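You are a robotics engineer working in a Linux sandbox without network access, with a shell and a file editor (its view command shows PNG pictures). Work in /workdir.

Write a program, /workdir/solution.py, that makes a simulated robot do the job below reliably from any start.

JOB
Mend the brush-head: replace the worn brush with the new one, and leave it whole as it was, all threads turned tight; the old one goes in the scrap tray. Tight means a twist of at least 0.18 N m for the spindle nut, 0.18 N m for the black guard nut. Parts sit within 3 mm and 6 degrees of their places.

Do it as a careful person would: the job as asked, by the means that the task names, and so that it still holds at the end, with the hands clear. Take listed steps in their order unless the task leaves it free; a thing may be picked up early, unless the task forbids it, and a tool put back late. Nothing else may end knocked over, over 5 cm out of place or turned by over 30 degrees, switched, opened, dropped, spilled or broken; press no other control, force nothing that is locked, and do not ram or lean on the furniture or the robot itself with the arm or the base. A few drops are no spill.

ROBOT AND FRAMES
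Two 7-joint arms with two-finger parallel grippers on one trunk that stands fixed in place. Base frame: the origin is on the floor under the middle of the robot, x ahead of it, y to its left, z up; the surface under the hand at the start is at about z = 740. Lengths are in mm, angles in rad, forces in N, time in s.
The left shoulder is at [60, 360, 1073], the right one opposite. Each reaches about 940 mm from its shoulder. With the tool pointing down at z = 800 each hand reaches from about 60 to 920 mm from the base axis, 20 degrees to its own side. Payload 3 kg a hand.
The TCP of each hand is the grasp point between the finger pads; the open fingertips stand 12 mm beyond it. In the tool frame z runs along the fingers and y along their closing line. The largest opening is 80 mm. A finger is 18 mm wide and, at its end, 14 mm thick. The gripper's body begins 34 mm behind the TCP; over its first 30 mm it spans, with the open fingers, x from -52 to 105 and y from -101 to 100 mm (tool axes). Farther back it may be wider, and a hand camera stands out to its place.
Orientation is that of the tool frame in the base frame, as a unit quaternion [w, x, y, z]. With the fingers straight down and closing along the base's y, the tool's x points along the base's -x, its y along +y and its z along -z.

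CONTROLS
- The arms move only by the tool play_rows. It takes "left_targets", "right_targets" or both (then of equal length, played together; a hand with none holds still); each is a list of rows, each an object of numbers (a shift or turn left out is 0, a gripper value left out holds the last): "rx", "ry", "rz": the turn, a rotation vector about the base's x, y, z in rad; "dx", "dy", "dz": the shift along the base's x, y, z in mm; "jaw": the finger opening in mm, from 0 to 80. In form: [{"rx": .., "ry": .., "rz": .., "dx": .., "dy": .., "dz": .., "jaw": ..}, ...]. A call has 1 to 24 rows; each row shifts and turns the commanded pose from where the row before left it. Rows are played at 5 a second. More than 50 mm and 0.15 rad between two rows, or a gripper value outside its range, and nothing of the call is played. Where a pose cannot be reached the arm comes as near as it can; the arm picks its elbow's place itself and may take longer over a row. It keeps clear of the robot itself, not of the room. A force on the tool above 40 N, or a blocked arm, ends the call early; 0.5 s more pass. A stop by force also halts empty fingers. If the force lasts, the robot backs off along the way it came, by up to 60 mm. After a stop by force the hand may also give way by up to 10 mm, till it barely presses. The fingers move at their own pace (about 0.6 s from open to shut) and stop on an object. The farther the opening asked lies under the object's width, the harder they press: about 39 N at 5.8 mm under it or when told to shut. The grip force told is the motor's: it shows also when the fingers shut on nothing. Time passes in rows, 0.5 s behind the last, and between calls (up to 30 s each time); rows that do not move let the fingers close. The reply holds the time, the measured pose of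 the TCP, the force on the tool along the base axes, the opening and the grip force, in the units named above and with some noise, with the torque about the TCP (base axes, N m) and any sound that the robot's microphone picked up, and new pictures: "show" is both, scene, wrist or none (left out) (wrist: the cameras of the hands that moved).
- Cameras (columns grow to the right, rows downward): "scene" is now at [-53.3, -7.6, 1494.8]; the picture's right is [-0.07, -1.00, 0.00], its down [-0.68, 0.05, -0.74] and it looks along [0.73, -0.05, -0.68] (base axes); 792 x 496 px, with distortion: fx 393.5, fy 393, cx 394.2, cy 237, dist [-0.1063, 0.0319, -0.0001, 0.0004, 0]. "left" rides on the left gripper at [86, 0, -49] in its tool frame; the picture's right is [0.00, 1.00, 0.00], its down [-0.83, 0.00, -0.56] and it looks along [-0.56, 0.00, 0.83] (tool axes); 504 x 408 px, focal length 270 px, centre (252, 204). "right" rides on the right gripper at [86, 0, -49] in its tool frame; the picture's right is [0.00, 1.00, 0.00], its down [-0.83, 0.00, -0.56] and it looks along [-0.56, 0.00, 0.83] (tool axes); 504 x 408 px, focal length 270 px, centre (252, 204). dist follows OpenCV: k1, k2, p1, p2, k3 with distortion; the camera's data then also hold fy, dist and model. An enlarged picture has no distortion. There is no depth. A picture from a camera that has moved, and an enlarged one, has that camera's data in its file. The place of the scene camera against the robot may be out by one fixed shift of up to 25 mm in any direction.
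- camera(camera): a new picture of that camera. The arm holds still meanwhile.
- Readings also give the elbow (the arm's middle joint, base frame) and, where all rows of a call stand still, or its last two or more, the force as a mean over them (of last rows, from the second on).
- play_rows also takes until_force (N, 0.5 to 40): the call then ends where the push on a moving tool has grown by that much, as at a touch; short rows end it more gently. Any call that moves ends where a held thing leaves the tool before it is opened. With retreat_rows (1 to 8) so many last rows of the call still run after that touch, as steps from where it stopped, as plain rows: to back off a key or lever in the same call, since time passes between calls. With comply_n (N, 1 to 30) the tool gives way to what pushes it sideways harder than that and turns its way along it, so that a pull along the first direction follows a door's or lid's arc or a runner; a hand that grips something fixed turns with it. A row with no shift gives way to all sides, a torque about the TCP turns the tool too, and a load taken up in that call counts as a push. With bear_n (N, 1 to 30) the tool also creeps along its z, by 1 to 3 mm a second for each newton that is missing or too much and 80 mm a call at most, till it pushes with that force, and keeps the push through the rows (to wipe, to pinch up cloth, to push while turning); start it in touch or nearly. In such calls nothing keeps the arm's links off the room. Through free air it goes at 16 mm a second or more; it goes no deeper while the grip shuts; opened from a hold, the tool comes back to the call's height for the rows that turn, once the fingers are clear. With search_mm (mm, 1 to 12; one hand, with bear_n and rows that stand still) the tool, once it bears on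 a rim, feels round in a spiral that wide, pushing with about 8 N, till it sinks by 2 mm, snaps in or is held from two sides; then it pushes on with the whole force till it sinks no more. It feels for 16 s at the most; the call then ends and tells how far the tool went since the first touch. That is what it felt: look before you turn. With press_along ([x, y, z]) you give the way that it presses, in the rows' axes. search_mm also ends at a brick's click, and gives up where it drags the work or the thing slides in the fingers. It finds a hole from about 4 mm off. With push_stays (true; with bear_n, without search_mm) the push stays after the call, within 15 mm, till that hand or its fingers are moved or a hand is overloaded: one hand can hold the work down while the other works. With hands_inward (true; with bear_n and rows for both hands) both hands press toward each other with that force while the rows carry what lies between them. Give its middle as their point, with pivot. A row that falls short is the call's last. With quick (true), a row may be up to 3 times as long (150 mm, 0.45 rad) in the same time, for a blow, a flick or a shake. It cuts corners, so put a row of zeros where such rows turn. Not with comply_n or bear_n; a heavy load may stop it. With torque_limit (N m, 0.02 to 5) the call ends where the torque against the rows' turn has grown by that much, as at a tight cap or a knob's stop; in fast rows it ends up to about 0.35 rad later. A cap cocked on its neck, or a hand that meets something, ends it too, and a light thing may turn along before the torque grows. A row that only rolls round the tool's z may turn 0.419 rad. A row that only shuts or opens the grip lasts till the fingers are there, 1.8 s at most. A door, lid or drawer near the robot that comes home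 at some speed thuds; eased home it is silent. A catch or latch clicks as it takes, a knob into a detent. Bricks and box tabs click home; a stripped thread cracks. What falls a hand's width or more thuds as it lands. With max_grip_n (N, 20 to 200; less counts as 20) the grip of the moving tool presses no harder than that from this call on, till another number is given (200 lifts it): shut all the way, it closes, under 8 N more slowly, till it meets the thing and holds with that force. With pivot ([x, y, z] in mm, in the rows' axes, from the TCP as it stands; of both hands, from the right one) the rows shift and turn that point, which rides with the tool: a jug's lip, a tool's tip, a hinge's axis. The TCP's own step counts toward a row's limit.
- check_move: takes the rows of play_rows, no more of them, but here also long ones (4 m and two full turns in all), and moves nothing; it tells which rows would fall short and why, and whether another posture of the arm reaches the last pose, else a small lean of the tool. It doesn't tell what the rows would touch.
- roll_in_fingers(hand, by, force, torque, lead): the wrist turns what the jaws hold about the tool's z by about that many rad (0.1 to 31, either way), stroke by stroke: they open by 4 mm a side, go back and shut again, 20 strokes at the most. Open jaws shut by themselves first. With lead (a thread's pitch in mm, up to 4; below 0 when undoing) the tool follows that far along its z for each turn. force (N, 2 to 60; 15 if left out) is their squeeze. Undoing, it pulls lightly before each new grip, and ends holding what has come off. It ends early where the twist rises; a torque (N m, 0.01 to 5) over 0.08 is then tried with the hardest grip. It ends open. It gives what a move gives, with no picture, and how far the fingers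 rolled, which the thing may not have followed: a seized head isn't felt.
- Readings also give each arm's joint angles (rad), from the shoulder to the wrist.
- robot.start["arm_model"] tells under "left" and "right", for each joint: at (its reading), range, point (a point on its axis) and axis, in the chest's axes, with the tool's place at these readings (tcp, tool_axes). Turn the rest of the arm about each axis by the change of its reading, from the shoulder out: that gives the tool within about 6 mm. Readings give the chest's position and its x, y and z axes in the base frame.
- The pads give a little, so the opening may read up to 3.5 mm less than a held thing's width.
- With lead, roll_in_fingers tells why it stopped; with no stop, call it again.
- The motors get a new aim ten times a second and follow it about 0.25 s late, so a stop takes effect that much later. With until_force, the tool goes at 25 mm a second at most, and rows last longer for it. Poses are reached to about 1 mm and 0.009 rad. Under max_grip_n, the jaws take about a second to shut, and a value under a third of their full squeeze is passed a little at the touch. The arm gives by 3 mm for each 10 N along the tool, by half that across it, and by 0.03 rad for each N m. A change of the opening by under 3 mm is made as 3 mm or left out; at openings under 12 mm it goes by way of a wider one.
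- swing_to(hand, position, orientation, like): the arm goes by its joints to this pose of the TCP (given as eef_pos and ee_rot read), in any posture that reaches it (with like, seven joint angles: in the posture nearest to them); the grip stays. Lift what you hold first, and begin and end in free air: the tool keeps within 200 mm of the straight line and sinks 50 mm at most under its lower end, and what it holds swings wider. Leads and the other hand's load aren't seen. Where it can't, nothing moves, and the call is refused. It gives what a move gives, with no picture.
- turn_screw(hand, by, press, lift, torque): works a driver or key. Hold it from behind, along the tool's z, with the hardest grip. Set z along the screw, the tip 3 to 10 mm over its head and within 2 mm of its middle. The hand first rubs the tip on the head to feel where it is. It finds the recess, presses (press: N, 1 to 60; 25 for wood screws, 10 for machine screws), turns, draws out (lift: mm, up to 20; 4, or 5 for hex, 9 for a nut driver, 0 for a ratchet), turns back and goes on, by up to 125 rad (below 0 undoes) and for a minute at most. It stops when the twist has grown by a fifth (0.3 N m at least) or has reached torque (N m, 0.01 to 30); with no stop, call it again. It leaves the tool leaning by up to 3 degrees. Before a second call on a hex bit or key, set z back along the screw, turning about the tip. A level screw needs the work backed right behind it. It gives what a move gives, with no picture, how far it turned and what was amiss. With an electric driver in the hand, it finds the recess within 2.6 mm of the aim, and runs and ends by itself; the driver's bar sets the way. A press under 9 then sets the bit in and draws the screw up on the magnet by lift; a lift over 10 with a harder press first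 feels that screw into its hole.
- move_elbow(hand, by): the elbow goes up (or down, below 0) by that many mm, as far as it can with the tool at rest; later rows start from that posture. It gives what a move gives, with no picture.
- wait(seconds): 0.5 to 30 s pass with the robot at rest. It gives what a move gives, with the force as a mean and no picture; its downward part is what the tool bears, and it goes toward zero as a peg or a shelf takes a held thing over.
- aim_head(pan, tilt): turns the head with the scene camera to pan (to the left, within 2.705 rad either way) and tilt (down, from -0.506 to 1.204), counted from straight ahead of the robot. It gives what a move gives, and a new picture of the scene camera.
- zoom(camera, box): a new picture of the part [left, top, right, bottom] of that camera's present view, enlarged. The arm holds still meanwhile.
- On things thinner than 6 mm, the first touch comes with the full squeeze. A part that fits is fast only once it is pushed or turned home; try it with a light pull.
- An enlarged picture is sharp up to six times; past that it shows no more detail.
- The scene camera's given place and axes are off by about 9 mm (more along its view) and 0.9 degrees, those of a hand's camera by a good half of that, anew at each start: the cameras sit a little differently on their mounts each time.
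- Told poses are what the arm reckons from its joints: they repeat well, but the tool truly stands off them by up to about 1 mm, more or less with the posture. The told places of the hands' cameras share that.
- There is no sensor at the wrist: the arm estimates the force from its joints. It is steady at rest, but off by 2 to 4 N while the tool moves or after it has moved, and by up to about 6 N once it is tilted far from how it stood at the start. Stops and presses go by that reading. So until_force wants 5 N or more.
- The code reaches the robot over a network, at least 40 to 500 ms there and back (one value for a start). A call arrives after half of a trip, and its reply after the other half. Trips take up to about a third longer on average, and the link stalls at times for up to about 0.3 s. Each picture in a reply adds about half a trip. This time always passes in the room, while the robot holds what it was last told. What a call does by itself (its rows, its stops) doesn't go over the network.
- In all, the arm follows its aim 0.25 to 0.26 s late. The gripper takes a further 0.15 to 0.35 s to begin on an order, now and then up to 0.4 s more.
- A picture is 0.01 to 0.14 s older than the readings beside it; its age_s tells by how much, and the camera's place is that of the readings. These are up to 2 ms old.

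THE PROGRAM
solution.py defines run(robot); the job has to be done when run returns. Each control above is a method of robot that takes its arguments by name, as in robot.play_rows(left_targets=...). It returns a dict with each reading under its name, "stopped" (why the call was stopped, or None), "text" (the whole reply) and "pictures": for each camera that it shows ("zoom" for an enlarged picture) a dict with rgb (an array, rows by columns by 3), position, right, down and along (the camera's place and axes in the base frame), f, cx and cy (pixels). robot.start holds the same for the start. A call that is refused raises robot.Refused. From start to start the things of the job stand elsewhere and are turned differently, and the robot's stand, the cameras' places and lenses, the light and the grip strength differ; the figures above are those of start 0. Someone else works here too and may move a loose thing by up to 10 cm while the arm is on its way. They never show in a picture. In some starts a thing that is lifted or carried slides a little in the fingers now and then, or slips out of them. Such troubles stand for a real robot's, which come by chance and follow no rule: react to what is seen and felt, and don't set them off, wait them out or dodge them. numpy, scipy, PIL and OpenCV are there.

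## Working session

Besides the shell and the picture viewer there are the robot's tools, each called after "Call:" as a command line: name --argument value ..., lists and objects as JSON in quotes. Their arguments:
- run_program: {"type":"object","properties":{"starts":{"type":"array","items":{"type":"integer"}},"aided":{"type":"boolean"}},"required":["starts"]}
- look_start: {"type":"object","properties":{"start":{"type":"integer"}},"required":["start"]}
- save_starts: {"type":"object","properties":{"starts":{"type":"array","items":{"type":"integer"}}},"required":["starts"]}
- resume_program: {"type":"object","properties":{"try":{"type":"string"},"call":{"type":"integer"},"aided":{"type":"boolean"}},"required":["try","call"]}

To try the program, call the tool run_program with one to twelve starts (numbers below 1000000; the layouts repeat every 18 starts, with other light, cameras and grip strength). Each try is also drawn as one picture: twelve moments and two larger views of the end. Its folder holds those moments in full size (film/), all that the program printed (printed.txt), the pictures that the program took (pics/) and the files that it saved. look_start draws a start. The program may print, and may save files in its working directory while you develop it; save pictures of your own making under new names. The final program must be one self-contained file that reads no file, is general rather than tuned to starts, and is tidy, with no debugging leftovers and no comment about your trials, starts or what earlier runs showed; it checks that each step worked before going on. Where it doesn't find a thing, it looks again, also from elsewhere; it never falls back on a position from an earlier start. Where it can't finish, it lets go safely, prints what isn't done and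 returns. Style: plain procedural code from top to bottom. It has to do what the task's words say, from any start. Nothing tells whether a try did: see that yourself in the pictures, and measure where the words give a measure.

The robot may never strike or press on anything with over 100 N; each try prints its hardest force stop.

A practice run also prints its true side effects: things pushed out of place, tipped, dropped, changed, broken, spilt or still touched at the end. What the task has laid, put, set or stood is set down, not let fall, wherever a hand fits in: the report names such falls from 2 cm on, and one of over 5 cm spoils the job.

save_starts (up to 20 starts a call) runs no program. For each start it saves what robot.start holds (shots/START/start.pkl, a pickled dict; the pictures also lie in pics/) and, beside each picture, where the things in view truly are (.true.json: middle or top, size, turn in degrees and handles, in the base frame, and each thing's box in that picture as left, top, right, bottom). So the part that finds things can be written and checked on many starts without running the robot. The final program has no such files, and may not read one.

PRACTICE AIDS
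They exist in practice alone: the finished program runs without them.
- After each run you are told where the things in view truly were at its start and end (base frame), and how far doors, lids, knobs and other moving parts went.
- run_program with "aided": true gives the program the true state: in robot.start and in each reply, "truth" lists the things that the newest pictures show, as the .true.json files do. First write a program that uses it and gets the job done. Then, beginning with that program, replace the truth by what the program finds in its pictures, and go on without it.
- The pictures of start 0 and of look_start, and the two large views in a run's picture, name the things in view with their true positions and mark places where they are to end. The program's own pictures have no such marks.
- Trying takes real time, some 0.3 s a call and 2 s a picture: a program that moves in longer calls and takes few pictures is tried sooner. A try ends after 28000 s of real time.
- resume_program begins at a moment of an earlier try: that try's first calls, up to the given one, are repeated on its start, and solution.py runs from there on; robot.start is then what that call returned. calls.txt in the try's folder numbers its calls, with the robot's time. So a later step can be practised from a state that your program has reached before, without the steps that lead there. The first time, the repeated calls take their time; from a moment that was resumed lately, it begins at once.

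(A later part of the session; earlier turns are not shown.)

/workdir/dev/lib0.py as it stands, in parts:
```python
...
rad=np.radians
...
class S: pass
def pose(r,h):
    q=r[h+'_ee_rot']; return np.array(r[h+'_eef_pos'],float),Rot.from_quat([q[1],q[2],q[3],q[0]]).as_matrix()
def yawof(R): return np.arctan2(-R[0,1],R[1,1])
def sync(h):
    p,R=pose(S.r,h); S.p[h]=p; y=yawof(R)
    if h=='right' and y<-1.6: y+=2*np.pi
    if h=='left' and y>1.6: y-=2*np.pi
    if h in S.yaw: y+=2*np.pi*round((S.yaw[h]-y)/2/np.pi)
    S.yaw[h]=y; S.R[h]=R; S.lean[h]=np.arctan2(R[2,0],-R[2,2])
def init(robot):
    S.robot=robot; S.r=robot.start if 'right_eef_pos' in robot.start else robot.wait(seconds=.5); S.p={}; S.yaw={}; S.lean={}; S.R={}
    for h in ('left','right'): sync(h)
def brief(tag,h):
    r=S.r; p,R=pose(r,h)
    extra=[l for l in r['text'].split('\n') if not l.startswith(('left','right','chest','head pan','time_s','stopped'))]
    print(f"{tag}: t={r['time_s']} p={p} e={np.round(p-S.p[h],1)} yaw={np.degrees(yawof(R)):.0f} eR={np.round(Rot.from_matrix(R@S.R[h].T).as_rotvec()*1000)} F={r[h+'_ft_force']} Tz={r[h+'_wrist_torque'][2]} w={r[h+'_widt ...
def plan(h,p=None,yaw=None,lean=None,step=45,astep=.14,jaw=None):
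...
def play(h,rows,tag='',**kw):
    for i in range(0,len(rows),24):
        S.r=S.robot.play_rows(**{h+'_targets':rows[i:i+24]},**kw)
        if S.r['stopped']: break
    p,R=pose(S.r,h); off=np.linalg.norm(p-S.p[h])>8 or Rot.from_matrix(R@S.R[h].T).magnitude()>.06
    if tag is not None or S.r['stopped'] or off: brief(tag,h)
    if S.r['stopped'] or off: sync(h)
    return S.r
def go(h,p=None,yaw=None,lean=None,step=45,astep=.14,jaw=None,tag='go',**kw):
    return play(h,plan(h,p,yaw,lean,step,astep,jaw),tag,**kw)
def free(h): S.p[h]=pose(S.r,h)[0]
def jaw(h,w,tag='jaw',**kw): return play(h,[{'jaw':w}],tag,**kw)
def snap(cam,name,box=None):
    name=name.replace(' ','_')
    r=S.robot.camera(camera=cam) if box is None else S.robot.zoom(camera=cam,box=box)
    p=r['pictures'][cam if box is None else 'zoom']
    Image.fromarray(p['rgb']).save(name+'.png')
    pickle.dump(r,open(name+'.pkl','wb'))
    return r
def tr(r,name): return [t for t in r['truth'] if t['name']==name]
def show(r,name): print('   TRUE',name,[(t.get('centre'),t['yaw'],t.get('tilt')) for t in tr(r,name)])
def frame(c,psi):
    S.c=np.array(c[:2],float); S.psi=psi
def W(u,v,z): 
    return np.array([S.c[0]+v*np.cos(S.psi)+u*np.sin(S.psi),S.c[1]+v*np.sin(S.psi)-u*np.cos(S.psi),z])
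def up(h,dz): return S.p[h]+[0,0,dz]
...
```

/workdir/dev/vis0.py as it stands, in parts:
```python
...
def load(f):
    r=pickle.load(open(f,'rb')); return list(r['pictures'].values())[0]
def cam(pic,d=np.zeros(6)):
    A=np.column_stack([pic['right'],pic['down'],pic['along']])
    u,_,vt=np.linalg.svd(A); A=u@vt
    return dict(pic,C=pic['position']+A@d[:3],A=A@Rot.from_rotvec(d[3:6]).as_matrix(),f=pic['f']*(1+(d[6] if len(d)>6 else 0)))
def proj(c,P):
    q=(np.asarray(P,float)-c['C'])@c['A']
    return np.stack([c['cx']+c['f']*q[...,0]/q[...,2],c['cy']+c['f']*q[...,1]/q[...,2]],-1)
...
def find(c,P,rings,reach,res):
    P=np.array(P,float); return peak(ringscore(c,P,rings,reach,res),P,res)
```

```bash
cd /workdir; head -5 runs/009_start2/printed.txt | cut -c1-250; diff <(head -336 runs/008_start2/calls.txt) <(head -336 runs/009_start2/calls.txt) | grep -m3 '^[<>]'
cat > dev/t1.py <<'EOF'
def tz(h,n=2):
    v=[]
    for i in range(n):
        S.r=S.robot.wait(seconds=.5); v.append(S.r[h+'_wrist_torque'][2])
    return v
def run(robot):
    init(robot); h='right'
    frame([626,10.3],rad(1))
    if S.yaw[h]<-1: S.yaw[h]+=2*np.pi
    jaw(h,44); go(h,up(h,50),tag=None)
    p=np.array([538,-122,765.5])
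    go(h,[p[0],p[1],940],rad(90),tag=None); free(h); go(h,p+[0,0,30],tag=None); free(h); go(h,p,step=12,tag=None); jaw(h,0,max_grip_n=40)
    go(h,up(h,170),tag=None); go(h,W(0,0,935),rad(200),tag=None); free(h)
    go(h,W(0,0,895)); free(h)
    go(h,W(0,0,880),step=3,until_force=6,tag='touch'); show(S.r,'spindle nut')
    go(h,up(h,-1),tag=None)
    for k in range(12):
        go(h,up(h,-.9),rad(-40),astep=.41,tag='turn',torque_limit=.35); show(S.r,'spindle nut')
        if S.r['stopped']: break
        if k<2:
            go(h,up(h,4),tag='pull'); go(h,up(h,-4),tag=None)
        play(h,[{'jaw':40}]+plan(h,None,rad(200),astep=.41)+[{'jaw':0}],None)
    print(tz(h))
    jaw(h,40,tag=None); print('open',tz(h)); go(h,None,rad(120),astep=.41,tag=None); print('open',tz(h)); jaw(h,0,max_grip_n=70,tag=None); print(tz(h))
    for k in range(16):
        go(h,None,S.yaw[h]-.04,tag=None); a=S.r[h+'_wrist_torque'][2]
        print(k,round(np.degrees(yawof(pose(S.r,h)[1])),1),a,tz(h,1),[(t['yaw'],t['centre'][2]) for t in tr(S.r,'spindle nut')],[t['yaw'] for t in tr(S.r,'polisher gearbox')],[l for l in S.r['text'].split('\n') if 'sound' in l or 'crack' in l])
EOF
sed -i "s/'time_s','stopped'))/'time_s','stop'))/; s/ q={np.round(r\[h+'_joint angles'\],1)}/ j7={r[h+'_joint angles'][6]:.1f}/" dev/lib0.py
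cat dev/lib0.py dev/t1.py > solution.py
```

```text
[-0.01, -0.03, -0.04, -0.02, -0.01, -0.02]
touch: t=559.9 p=[626.3  10.5 888. ] e=[0.3 0.5 8. ] yaw=-160 eR=[-2.  3.  3.] F=[-0.3 -1.0 2.3] Tz=0.06 w=0.0 g=32 q=[ 0.1  0.7  0.6  1.7 -0.4  0.9 -2.6] stopped in row 11 (right hand): the force on the tool changed by as much as ['stops so far: 1 t
   TRUE spindle nut [([538.0, -122.0, 759.0], -22.0, 0)]
turn: t=563.5 p=[626.6   9.8 888. ] e=[ 0.3 -0.7  1.9] yaw=-41 eR=[  1.  -0. -17.] F=[-0.2 -3.1 5.2] Tz=0.02 w=0.0 g=32 q=[ 0.7  0.6 -0.2  1.7  0.1  0.8  1.2]  ['stops so far: 1 the hardest at 56 N']
   TRUE spindle nut [([538.0, -122.0, 759.0], -22.0, 0)]
< 250 437.9 s play_rows
< 251 439.6 s play_rows
< 252 440.7 s play_rows
```

Call:
resume_program --try "runs/008_start2" --call 336 --aided true

```text
start 2: the program ran to its end; ended at 686 s after 77 calls; force stops 0; side effects: ph nut is still touched; picture: runs/010_start2/film.png
truly, at the start (base frame, mm): new brush middle [630.0, 284.0, 766.0], turned 67.0 degrees; green brush middle [626.0, 10.0, 840.0], turned -89.0 degrees; steel flange middle [626.0, 10.0, 859.0], turned -89.0 degrees; brush guard middle [626.0, 10.0, 891.0], turned -89.0 degrees; spindle nut middle [626.0, 10.0, 872.0], turned -89.0 degrees; black guard nut middle [624.0, 88.0, 897.0], turned -89.0 degrees; black guard nut middle [628.0, -68.0, 897.0], turned -89.0 degrees; worn brush middle [626.0, 10.0, 800.0], turned -89.0 degrees; scrap tray top [708.0, -268.0, 756.0], turned -89.0 degrees; scrap tray middle [708.0, -268.0, 764.0], turned -89.0 degrees; polisher gearbox middle [626.0, 10.0, 826.0], turned -89.0 degrees; brush-head leaflet middle [885.0, 262.0, 873.0], turned -89.0 degrees; polisher kit board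 middle [631.0, 10.0, 751.0], turned -89.0 degrees
truly, at the end (base frame, mm): new brush middle [625.0, 11.0, 800.0], turned 69.0 degrees; green brush middle [625.0, 10.0, 840.0], turned -83.0 degrees; steel flange middle [626.0, 10.0, 859.0], turned -89.0 degrees; brush guard middle [430.0, -213.0, 747.0], turned -89.0 degrees; spindle nut middle [626.0, 10.0, 872.0], turned 42.0 degrees; black guard nut middle [425.0, 17.0, 747.0], turned 66.0 degrees; black guard nut middle [427.0, -53.0, 747.0], turned -11.0 degrees; worn brush middle [696.0, -268.0, 770.0], turned -88.0 degrees; scrap tray top [708.0, -268.0, 756.0], turned -89.0 degrees; polisher gearbox middle [626.0, 10.0, 826.0], turned -89.0 degrees; polisher kit board middle [631.0, 10.0, 751.0], turned -89.0 degrees; scrap tray middle [708.0, -268.0, 764.0], turned -89.0 degrees; brush-head leaflet middle [885.0, 262.0, 873.0], turned -89.0 degrees
=592.4 p=[625.8   9.9 881.6] e=[-0.6 -0.1 -0.6] yaw=-40 eR=[ 3. -1. -2.] F=[-0.2 -1.8 1.6] Tz=-0.08 w=31.1 g=41 j7=1.2  
   TRUE spindle nut [([626.0, 10.0, 877.0], 87.0, 0)]
turn: t=599.6 p=[625.5  10.2 881.1] e=[-0.9  0.2 -0.2] yaw=-40 eR=[ 8. -1. -2.] F=[-0.1 -0.6 0.8] Tz=-0.08 w=29.2 g=41 j7=1.2  
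   TRUE spindle nut [([626.0, 10.0, 876.0], -153.0, 0)]
turn: t=606.9 p=[626.    9.9 879.9] e=[-0.4 -0.1 -0.5] yaw=-40 eR=[ 0. -4. -7.] F=[3.3 0.2 -0.2] Tz=0.13 w=31.1 g=41 j7=1.2  
   TRUE spindle nut [([626.0, 11.0, 875.0], -33.0, 0)]
turn: t=614.0 p=[626.1  10.2 879. ] e=[-0.3  0.2 -0.5] yaw=-40 eR=[ 1. -2.  0.] F=[-1.0 -1.7 2.3] Tz=0.02 w=31.1 g=41 j7=1.2  
   TRUE spindle nut [([626.0, 10.0, 874.0], 87.0, 0)]
turn: t=621.0 p=[625.7  10.4 877.3] e=[-0.7  0.4 -1.3] yaw=-40 eR=[ 0. -4. -4.] F=[0.0 -1.0 0.3] Tz=-0.03 w=29.2 g=41 j7=1.2  
   TRUE spindle nut [([626.0, 10.0, 874.0], -153.0, 0)]
turn: t=628.1 p=[625.7  10.5 876.8] e=[-0.7  0.5 -0.9] yaw=-40 eR=[ 2. -5. -2.] F=[-0.7 -1.7 3.4] Tz=-0.05 w=31.1 g=41 j7=1.2  
   TRUE spindle nut [([626.0, 10.0, 873.0], -33.0, 0)]
turn: t=635.3 p=[626.1   9.9 875. ] e=[-0.3 -0.1 -1.8] yaw=-40 eR=[ 1. -0. -4.] F=[-0.4 -1.3 1.2] Tz=0.1 w=31.1 g=41 j7=1.2  
   TRUE spindle nut [([626.0, 10.0, 872.0], 87.0, 0)]
turn: t=640.7 p=[625.9   9.9 875.2] e=[-0.5 -0.1 -0.7] yaw=178 eR=[    3.    -1. -2485.] F=[-1.7 -0.4 1.7] Tz=-0.25 w=29.4 g=41 j7=-2.3 stopped in row 3 (right hand): the torque grew by the amount asked; the com 
   TRUE spindle nut [([626.0, 10.0, 872.0], 65.0, 0)]
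[0.01, 0.18]
open [0.03, 0.02]
None: t=649.0 p=[626.1   9.5 875.5] e=[ 0.2 -0.4  0.3] yaw=-82 eR=[  -0.    1. 2750.] F=[-0.3 -0.5 1.2] Tz=0.05 w=40.2 g=0 j7=-3.6  
open [0.06, 0.06]
[0.03, 0.02]
0 -84.6 0.06 [0.01] [(65.0, 872.0)] [-89.0] []
1 -87.2 -0.14 [-0.16] [(66.0, 872.0)] [-89.0] []
2 -89.5 -0.08 [-0.15] [(66.0, 872.0)] [-89.0] []
3 -91.1 0.36 [0.01] [(66.0, 872.0)] [-89.0] []
4 -93.4 0.21 [0.01] [(64.0, 872.0)] [-89.0] []
5 -95.7 0.26 [0.28] [(62.0, 872.0)] [-89.0] []
6 -97.9 0.28 [0.38] [(60.0, 872.0)] [-89.0] []
7 -100.1 0.37 [0.28] [(57.0, 872.0)] [-89.0] []
8 -102.3 0.43 [0.01] [(55.0, 872.0)] [-89.0] []
9 -104.5 0.56 [0.31] [(53.0, 872.0)] [-89.0] []
10 -106.6 0.55 [0.24] [(51.0, 872.0)] [-89.0] []
11 -109.0 0.48 [0.43] [(49.0, 872.0)] [-89.0] []
12 -110.8 0.34 [0.43] [(47.0, 872.0)] [-89.0] []
13 -113.3 0.65 [0.43] [(45.0, 872.0)] [-89.0] []
14 -115.5 0.79 [0.61] [(43.0, 872.0)] [-89.0] []
15 -117.7 0.75 [0.62] [(42.0, 872.0)] [-89.0] []
```

```bash
cd /workdir; d=$(ls -d runs/* | tail -1); echo $d; cut -c1-170 $d/printed.txt | head -14
```

```text
runs/010_start2
jaw: t=551.6 p=[628.2  10.4 914.4] e=[-0.1  0.6  0.1] yaw=-160 eR=[0. 0. 0.] F=[-0.2 0.1 0.4] Tz=0.09 w=44.0 g=0 j7=-2.7  
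jaw: t=560.3 p=[ 539.  -122.6  765.5] e=[ 1.  -0.6  0. ] yaw=90 eR=[-0.  3. -3.] F=[0.3 -0.4 1.2] Tz=-0.07 w=29.4 g=41 j7=-0.9  
go: t=566.0 p=[626.3  11.  895.4] e=[0.3 0.7 0.4] yaw=-160 eR=[-1. -1.  1.] F=[0.9 -0.4 0.7] Tz=0.04 w=29.4 g=41 j7=-2.6  
touch: t=567.6 p=[626.4  10.  885.9] e=[ 0.4 -0.3  5.9] yaw=-160 eR=[-2.  1.  3.] F=[0.2 -0.2 2.1] Tz=-0.02 w=29.2 g=41 j7=-2.6 stopped in row 5 (right hand): the force o
   TRUE spindle nut [([626.0, 10.0, 879.0], 88.0, 0)]
turn: t=571.7 p=[625.6  10.2 884.9] e=[-0.8  0.2  0.9] yaw=-40 eR=[ 0. -4. -4.] F=[-0.1 -0.9 3.3] Tz=0.08 w=29.2 g=41 j7=1.2  
   TRUE spindle nut [([626.0, 10.0, 879.0], -153.0, 0)]
pull: t=572.5 p=[625.6  10.2 884.9] e=[-0.8  0.2 -3.1] yaw=-40 eR=[ 0. -4. -2.] F=[2.6 0.8 -4.4] Tz=0.09 w=29.2 g=41 j7=1.2  
turn: t=581.9 p=[625.9  10.2 882.8] e=[-0.5  0.2 -0.3] yaw=-40 eR=[ 3. -3. -2.] F=[0.3 -1.5 0.8] Tz=0.09 w=31.1 g=41 j7=1.2  
   TRUE spindle nut [([626.0, 10.0, 878.0], -32.0, 0)]
pull: t=582.7 p=[625.8  10.2 882.8] e=[-0.6  0.2 -4.3] yaw=-40 eR=[ 3. -3.  0.] F=[3.1 1.0 -6.9] Tz=0.05 w=31.1 g=41 j7=1.2  
turn: t=592.4 p=[625.8   9.9 881.6] e=[-0.6 -0.1 -0.6] yaw=-40 eR=[ 3. -1. -2.] F=[-0.2 -1.8 1.6] Tz=-0.08 w=31.1 g=41 j7=1.2  
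   TRUE spindle nut [([626.0, 10.0, 877.0], 87.0, 0)]
turn: t=599.6 p=[625.5  10.2 881.1] e=[-0.9  0.2 -0.2] yaw=-40 eR=[ 8. -1. -2.] F=[-0.1 -0.6 0.8] Tz=-0.08 w=29.2 g=41 j7=1.2  
```

```bash
cd /workdir; tail -1 runs/010_start2/calls.txt
python3 - <<'EOF'
s=open('/workdir/dev/lib0.py').read()
s=s.replace("""    if h=='right' and y<-1.6: y+=2*np.pi
    if h=='left' and y>1.6: y-=2*np.pi
    if h in S.yaw: y+=2*np.pi*round((S.yaw[h]-y)/2/np.pi)
""","""    q=S.r[h+'_joint angles']; guess=(0.5-q[6])*(1 if h=='right' else -1)
    y+=2*np.pi*round((guess-y)/2/np.pi)
""")
open('/workdir/dev/lib0.py','w').write(s)
EOF
cat > dev/t1.py <<'EOF'
def ramp(h,name,n,d):
    out=[]
    for k in range(n):
        go(h,None,S.yaw[h]-d,tag=None); a=S.r[h+'_wrist_torque'][2]
        near=min(tr(S.r,name),key=lambda t:np.linalg.norm(np.array(t['centre'])-S.p[h]),default={'yaw':None})
        out.append((round(np.degrees(yawof(pose(S.r,h)[1]))),a,near['yaw'],*[l for l in S.r['text'].split('\n') if 'sound' in l or 'crack' in l]))
    print(out, [t['yaw'] for t in tr(S.r,'polisher gearbox')])
def run(robot):
    init(robot); h='right'
    frame([626,10.3],rad(1))
    jaw(h,40,tag=None); go(h,W(0,0,879),rad(150),astep=.41,tag=None); jaw(h,0,max_grip_n=20)
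    ramp(h,'spindle nut',6,.1)
    jaw(h,40,tag=None); jaw(h,0,max_grip_n=200)
    ramp(h,'spindle nut',14,.1)
    jaw(h,62,tag=None); go(h,up(h,60),tag=None)
    p=np.array([430,-213,752.5])
    go(h,[p[0],p[1],940],rad(91),tag=None); free(h); go(h,p+[0,0,50],tag=None); free(h); snap(h,'guard_pick'); go(h,p,step=12,tag=None); jaw(h,0)
    go(h,up(h,190),tag=None); go(h,W(0,0,940),tag=None); free(h); go(h,W(0,0,918),tag=None); free(h); snap(h,'guard_over')
    go(h,W(0,0,890),step=4,until_force=6,tag='guard'); jaw(h,62,tag=None); show(S.r,'brush guard'); go(h,up(h,45),tag=None)
    p=np.array([427,-53,753.5])
    go(h,[p[0],p[1],940],rad(90),jaw=40,tag=None); free(h); go(h,p+[0,0,40],tag=None); free(h); go(h,p,step=12,tag=None); jaw(h,0)
    go(h,up(h,190),tag=None); go(h,W(78,0,940),rad(200),tag=None); free(h); go(h,W(78,0,920),tag=None); free(h); snap(h,'nut_over')
    go(h,W(78,0,903),step=3,until_force=6,tag='touch'); show(S.r,'black guard nut')
    go(h,up(h,-1),tag=None)
    for k in range(12):
        go(h,up(h,-.7),rad(-40),astep=.41,tag='turn' if k<2 else None,torque_limit=.35)
        if S.r['stopped']: break
        play(h,[{'jaw':34}]+plan(h,up(h,8))+plan(h,None,rad(200),astep=.41)+plan(h,up(h,-8))+[{'jaw':0}],None)
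    print(k); show(S.r,'black guard nut')
    play(h,[{'jaw':34}]+plan(h,up(h,8))+plan(h,None,rad(200),astep=.41)+plan(h,up(h,-8))+[{'jaw':0}],None)
    ramp(h,'black guard nut',24,.07)
EOF
cat dev/lib0.py dev/t1.py > solution.py
```

```text
413 686.3 s wait
```

Call:
resume_program --try "runs/010_start2" --call 413 --aided true

```text
start 2: the program ran to its end; ended at 843 s after 93 calls; force stops 0; side effects: ph nut1 is still touched; picture: runs/011_start2/film.png
truly, at the start (base frame, mm): new brush middle [630.0, 284.0, 766.0], turned 67.0 degrees; green brush middle [626.0, 10.0, 840.0], turned -89.0 degrees; steel flange middle [626.0, 10.0, 859.0], turned -89.0 degrees; brush guard middle [626.0, 10.0, 891.0], turned -89.0 degrees; spindle nut middle [626.0, 10.0, 872.0], turned -89.0 degrees; black guard nut middle [624.0, 88.0, 897.0], turned -89.0 degrees; black guard nut middle [628.0, -68.0, 897.0], turned -89.0 degrees; worn brush middle [626.0, 10.0, 800.0], turned -89.0 degrees; scrap tray top [708.0, -268.0, 756.0], turned -89.0 degrees; scrap tray middle [708.0, -268.0, 764.0], turned -89.0 degrees; polisher gearbox middle [626.0, 10.0, 826.0], turned -89.0 degrees; brush-head leaflet middle [885.0, 262.0, 873.0], turned -89.0 degrees; polisher kit board middle [631.0, 10.0, 751.0], turned -89.0 degrees
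truly, at the end (base frame, mm): new brush middle [625.0, 10.0, 800.0], turned 69.0 degrees; green brush middle [626.0, 10.0, 840.0], turned -83.0 degrees; steel flange middle [626.0, 10.0, 859.0], turned -90.0 degrees; brush guard middle [627.0, 11.0, 891.0], turned -89.0 degrees; spindle nut middle [626.0, 10.0, 872.0], turned 39.0 degrees; black guard nut middle [425.0, 17.0, 747.0], turned 66.0 degrees; black guard nut middle [628.0, -68.0, 897.0], turned 51.0 degrees; worn brush middle [696.0, -268.0, 770.0], turned -88.0 degrees; scrap tray top [708.0, -268.0, 756.0], turned -89.0 degrees; polisher gearbox middle [626.0, 10.0, 826.0], turned -89.0 degrees; polisher kit board middle [631.0, 10.0, 751.0], turned -89.0 degrees; scrap tray middle [708.0, -268.0, 764.0], turned -89.0 degrees; brush-head leaflet middle [885.0, 262.0, 873.0], turned -89.0 degrees
jaw: t=690.5 p=[626.4  10.2 878.4] e=[ 0.4 -0.1 -0.6] yaw=149 eR=[ -3.   3. -13.] F=[-0.7 -5.4 1.4] Tz=0.07 w=30.2 g=21 j7=-1.4  
[(144, 0.28, 42.0), (138, 0.22, 42.0), (132, 0.09, 42.0), (126, 0.0, 42.0), (121, 0.04, 42.0), (115, -0.2, 42.0)] [-89.0]
jaw: t=701.1 p=[625.7  10.7 878.8] e=[-0.3  0.4 -0.2] yaw=114 eR=[  4.   2. -20.] F=[0.1 -0.3 0.6] Tz=-0.25 w=30.0 g=41 j7=-0.8  
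[(110, 0.18, 42.0), (105, 0.71, 41.0), (99, 0.61, 41.0), (93, 0.57, 40.0), (87, 0.55, 40.0), (81, 0.15, 40.0), (75, 0.18, 40.0), (69, 0.01, 40.0), (63, -0.05, 40.0), (59, 0.65, 40.0), (53, 0.75, 40.0), (47, 0.38, 39.0), (41, 0.38, 39.0), (35, 0.18, 39.0)] [-89.0]
jaw: t=722.4 p=[ 429.9 -212.5  752.4] e=[-0.1  0.5 -0.1] yaw=90 eR=[  3.   0. -15.] F=[0.0 -0.1 1.3] Tz=-0.04 w=47.8 g=41 j7=-0.2  
guard: t=729.4 p=[626.1  10.3 896.9] e=[0.1 0.  6.9] yaw=90 eR=[  0.   0. -12.] F=[0.9 -0.8 2.4] Tz=0.08 w=47.8 g=40 j7=-0.4 stopped in row 7 (right hand): the force on the tool changed by as much as  
   TRUE brush guard [([626.0, 10.0, 891.0], -89.0, 0)]
jaw: t=737.3 p=[426.9 -52.6 754.2] e=[-0.1  0.4  0.7] yaw=90 eR=[ 1.  1. -1.] F=[1.1 -1.4 2.0] Tz=0.0 w=26.7 g=41 j7=0.0  
touch: t=745.5 p=[627.1 -67.8 910.9] e=[-0.3 -0.1  7.9] yaw=-160 eR=[-4. -1.  1.] F=[0.3 -0.5 1.9] Tz=0.06 w=26.5 g=41 j7=-2.3 stopped in row 6 (right hand): the force on the tool changed by as much as  
   TRUE black guard nut [([425.0, 17.0, 747.0], 66.0, 0), ([628.0, -67.0, 903.0], 99.0, 0)]
turn: t=749.1 p=[628.1 -68.2 910. ] e=[ 1.  -0.4  0.8] yaw=-40 eR=[-3. -3. -7.] F=[1.1 -0.2 7.0] Tz=-0.07 w=26.5 g=41 j7=1.7  
turn: t=758.6 p=[628.1 -68.3 907.7] e=[ 1.  -0.5 -0.8] yaw=-40 eR=[-2. -1. -7.] F=[3.5 -1.2 1.8] Tz=-0.07 w=25.4 g=41 j7=1.7  
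None: t=820.3 p=[627.2 -67.7 903. ] e=[0.1 0.1 0.1] yaw=178 eR=[    1.    -0. -2477.] F=[-0.1 -3.2 1.5] Tz=-0.1 w=26.7 g=41 j7=-2.0 stopped in row 3 (right hand): the torque grew by the amount asked; the com 
9
   TRUE black guard nut [([425.0, 17.0, 747.0], 66.0, 0), ([628.0, -68.0, 897.0], 78.0, 0)]
[(-164, 0.11, 78.0), (-168, 0.05, 78.0), (-171, 0.45, 76.0), (-175, 0.52, 73.0), (-179, 0.49, 69.0), (177, 0.62, 66.0), (173, 0.54, 62.0), (169, 0.53, 59.0), (165, 0.69, 57.0), (161, 0.6, 57.0), (157, 0.55, 56.0), (153, 0.44, 55.0), (149, 0.5, 55.0), (144, 0.28, 55.0), (140, 0.25, 54.0), (136, 0.21, 54.0), (132, 0.19, 54.0), (128, 0.11, 54.0), (124, 0.01, 54.0), (121, 0.67, 54.0), (117, 0.84, 52.0), (113, 0.66, 52.0), (109, 0.6, 51.0), (105, 0.55, 51.0)] [-89.0]
```

```bash
cd /workdir
cat > dev/c2.py <<'EOF'
import sys,glob,os; sys.path.insert(0,'dev')
from vis0 import *
D2=np.array([5.035,-1.639,-1.312,-.00513,.01044,.00737])
psi=np.radians(1)
def W(u,v,z): return np.array([626+v*np.cos(psi)+u*np.sin(psi),10+v*np.sin(psi)-u*np.cos(psi),z])
files=['006_start2/'+n for n in 'held0 guard0 guard1 snut0 held2 flange0'.split()]+['007_start2/'+n for n in 'flange1 flange2 green0 green1 green2 spacer0 spacer1'.split()]+['008_start2/'+n for n in 'worn1 worn4 blue_spacer_on green_brush_over steel_flange_over snut_over'.split()]
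F={'pR':(W(78,0,899.8),[(2.1,0,1)]),'pL':(W(-78,0,899.8),[(2.1,0,1)]),'sp':(W(0,0,876),[(3,0,1)])}
for u in (-1,1):
    for v in (-1,1): F['s%d%d'%(u,v)]=(W(90*u,40*v,783.4),[(3.8,0,1)])
O={k:[] for k in F}
for f in files:
    c=cam(load(f'runs/{f}.pkl'),D2); line=f.split('/')[1][:10].ljust(10)
    for k,(P,rings) in F.items():
        px=proj(c,P)
        if not(8<px[0]<496 and 8<px[1]<400): line+=' '*18; continue
        Q,s=find(c,P,rings,2.5,.25)
        if s>.5: O[k].append((c,proj(c,Q))); line+=' %5.1f%5.1f (%.2f) '%(*(Q-P)[:2],s)
        else: line+='       -    (%.2f)'%s
    print(line)
for k,o in O.items():
    s=least_squares(lambda x:np.concatenate([proj(c,F[k][0]+x)-px for c,px in o]),np.zeros(3),loss='soft_l1',f_scale=.5); print(k,len(o),F[k][0]+s.x,s.x,np.abs(s.fun).mean())
EOF
python3 dev/c2.py
```

```text
held0            -    (0.46)                         -    (0.11)                                           -    (0.15)   0.5  0.5 (0.73) 
guard0       0.6  0.0 (0.53)        -    (0.40)       -    (0.06)       -    (0.07)       -    (0.05)       -    (0.09)       -    (0.05)
guard1           -    (0.42)                         -    (0.07)       -    (0.07)       -    (0.06)       -    (0.05)       -    (0.07)
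snut0        0.5 -0.2 (0.57)   -0.5 -0.5 (0.78)    0.6 -0.5 (0.59)   -0.4 -0.5 (0.64)   -0.6  0.2 (0.70)    1.0 -0.6 (0.73)    0.6  0.1 (0.70) 
held2            -    (0.38)                         -    (0.27)       -    (0.16)  -0.8  0.4 (0.76)        -    (0.45)   1.1  0.2 (0.69) 
flange0          -    (0.49)  -0.1  0.3 (0.70)        -    (0.31)  -0.5  0.1 (0.66)   -0.3  0.7 (0.70)    1.2 -0.4 (0.72)    0.8  0.2 (0.70) 
flange1                                              -    (0.49)  -0.3 -0.0 (0.73)   -0.0  0.6 (0.77)    1.2 -0.5 (0.76)    0.9  0.2 (0.73) 
flange2                            -    (0.35)       -    (0.15)  -0.4 -0.3 (0.64)   -0.4  0.3 (0.73)    1.1 -0.7 (0.70)    0.8  0.0 (0.73) 
green0       0.3 -0.3 (0.58)   -0.8 -0.4 (0.69)        -    (0.46)       -    (0.22)  -0.4  0.3 (0.72)        -    (0.19)   0.8 -0.1 (0.73) 
green1           -    (0.47)                    -0.2 -0.2 (0.56)        -    (0.12)  -0.5  0.1 (0.70)        -    (0.41)   0.9 -0.2 (0.73) 
green2                                          -0.3 -0.2 (0.53)        -    (0.13)  -0.6  0.1 (0.72)    0.9 -0.7 (0.60)    0.7  0.0 (0.74) 
spacer0      0.3  0.0 (0.63)   -0.9 -0.1 (0.70)        -    (0.30)       -    (0.21)  -0.6  0.5 (0.69)        -    (0.21)   0.9  0.3 (0.75) 
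spacer1                                         -0.1 -0.1 (0.50)        -    (0.12)  -0.6  0.4 (0.72)        -    (0.50)   0.8  0.2 (0.72) 
worn1                                           -0.2 -0.4 (0.57)        -    (0.13)  -0.5 -0.0 (0.74)    1.0 -0.8 (0.65)    0.8 -0.2 (0.74) 
worn4        0.3 -0.3 (0.55)   -0.8 -0.3 (0.70)        -    (0.13)       -    (0.20)  -0.4  0.4 (0.72)    0.9 -0.4 (0.70)    1.0 -0.0 (0.75) 
blue_space   0.4  0.2 (0.59)   -0.8 -0.2 (0.72)        -    (0.38)       -    (0.13)  -0.5  0.5 (0.74)        -    (0.49)   0.8  0.4 (0.75) 
green_brus       -    (0.45)  -0.8 -0.1 (0.61)   -0.1  0.2 (0.70)        -    (0.22)  -0.5  0.5 (0.70)    0.9 -0.2 (0.71)    0.9  0.3 (0.72) 
steel_flan                         -    (0.41)       -    (0.12)  -0.4  0.2 (0.66)   -0.5  0.8 (0.73)    1.1  0.1 (0.74)    0.7  0.7 (0.73) 
snut_over        -    (0.48)                         -    (0.12)  -0.2 -0.8 (0.61)   -0.5 -0.1 (0.75)    1.5 -0.4 (0.52)    1.2  0.3 (0.71) 
pR 6 [627.753 -67.994 899.986] [ 0.392 -0.005  0.186] 0.29020975946959976
pL 7 [623.92   87.532 900.156] [-0.718 -0.456  0.356] 0.255664293653114
sp 6 [625.988   9.763 876.666] [-0.012 -0.237  0.666] 0.2844286744768638
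s-1-1 6 [584.028  99.044 783.493] [-0.407 -0.245  0.093] 0.28110058289144035
s-11 16 [663.85  100.885 783.656] [-0.574  0.201  0.256] 0.20647688975764478
s1-1 10 [588.636 -81.097 783.601] [ 1.059 -0.412  0.201] 0.21624692988226002
s11 17 [668.444 -79.218 783.281] [ 0.88   0.07  -0.119] 0.1938107239057157
```

Call:
save_starts --starts '[29,47,19]'

```text
shots/29: start.pkl, pics/000_scene.true.json, pics/000_right.true.json, pics/000_left.true.json
shots/47: start.pkl, pics/000_scene.true.json, pics/000_right.true.json, pics/000_left.true.json
shots/19: start.pkl, pics/000_scene.true.json, pics/000_right.true.json, pics/000_left.true.json
```

```bash
cd /workdir; python3 -c "
import json
for i in (11,29,47,1,19):
    t=json.load(open(f'shots/{i}/pics/000_scene.true.json'))['things']
    print(i,[(th['name'][:6],th.get('centre',th.get('top'))) for th in t if th['name'] in('new brush','green brush','black guard nut')])
"
```

```text
11 [('new br', [758.0, 248.0, 766.0]), ('green ', [783.0, 45.0, 840.0]), ('black ', [766.0, 121.0, 897.0]), ('black ', [799.0, -31.0, 897.0])]
29 [('new br', [758.0, 249.0, 766.0]), ('green ', [782.0, 45.0, 840.0]), ('black ', [766.0, 121.0, 897.0]), ('black ', [799.0, -31.0, 897.0])]
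47 [('new br', [758.0, 248.0, 766.0]), ('green ', [783.0, 45.0, 840.0]), ('black ', [766.0, 121.0, 897.0]), ('black ', [799.0, -31.0, 897.0])]
1 [('new br', [756.0, 250.0, 766.0]), ('green ', [762.0, 11.0, 840.0]), ('black ', [743.0, 87.0, 897.0]), ('black ', [780.0, -65.0, 897.0])]
19 [('new br', [756.0, 250.0, 766.0]), ('green ', [762.0, 11.0, 840.0]), ('black ', [743.0, 87.0, 897.0]), ('black ', [780.0, -65.0, 897.0])]
```

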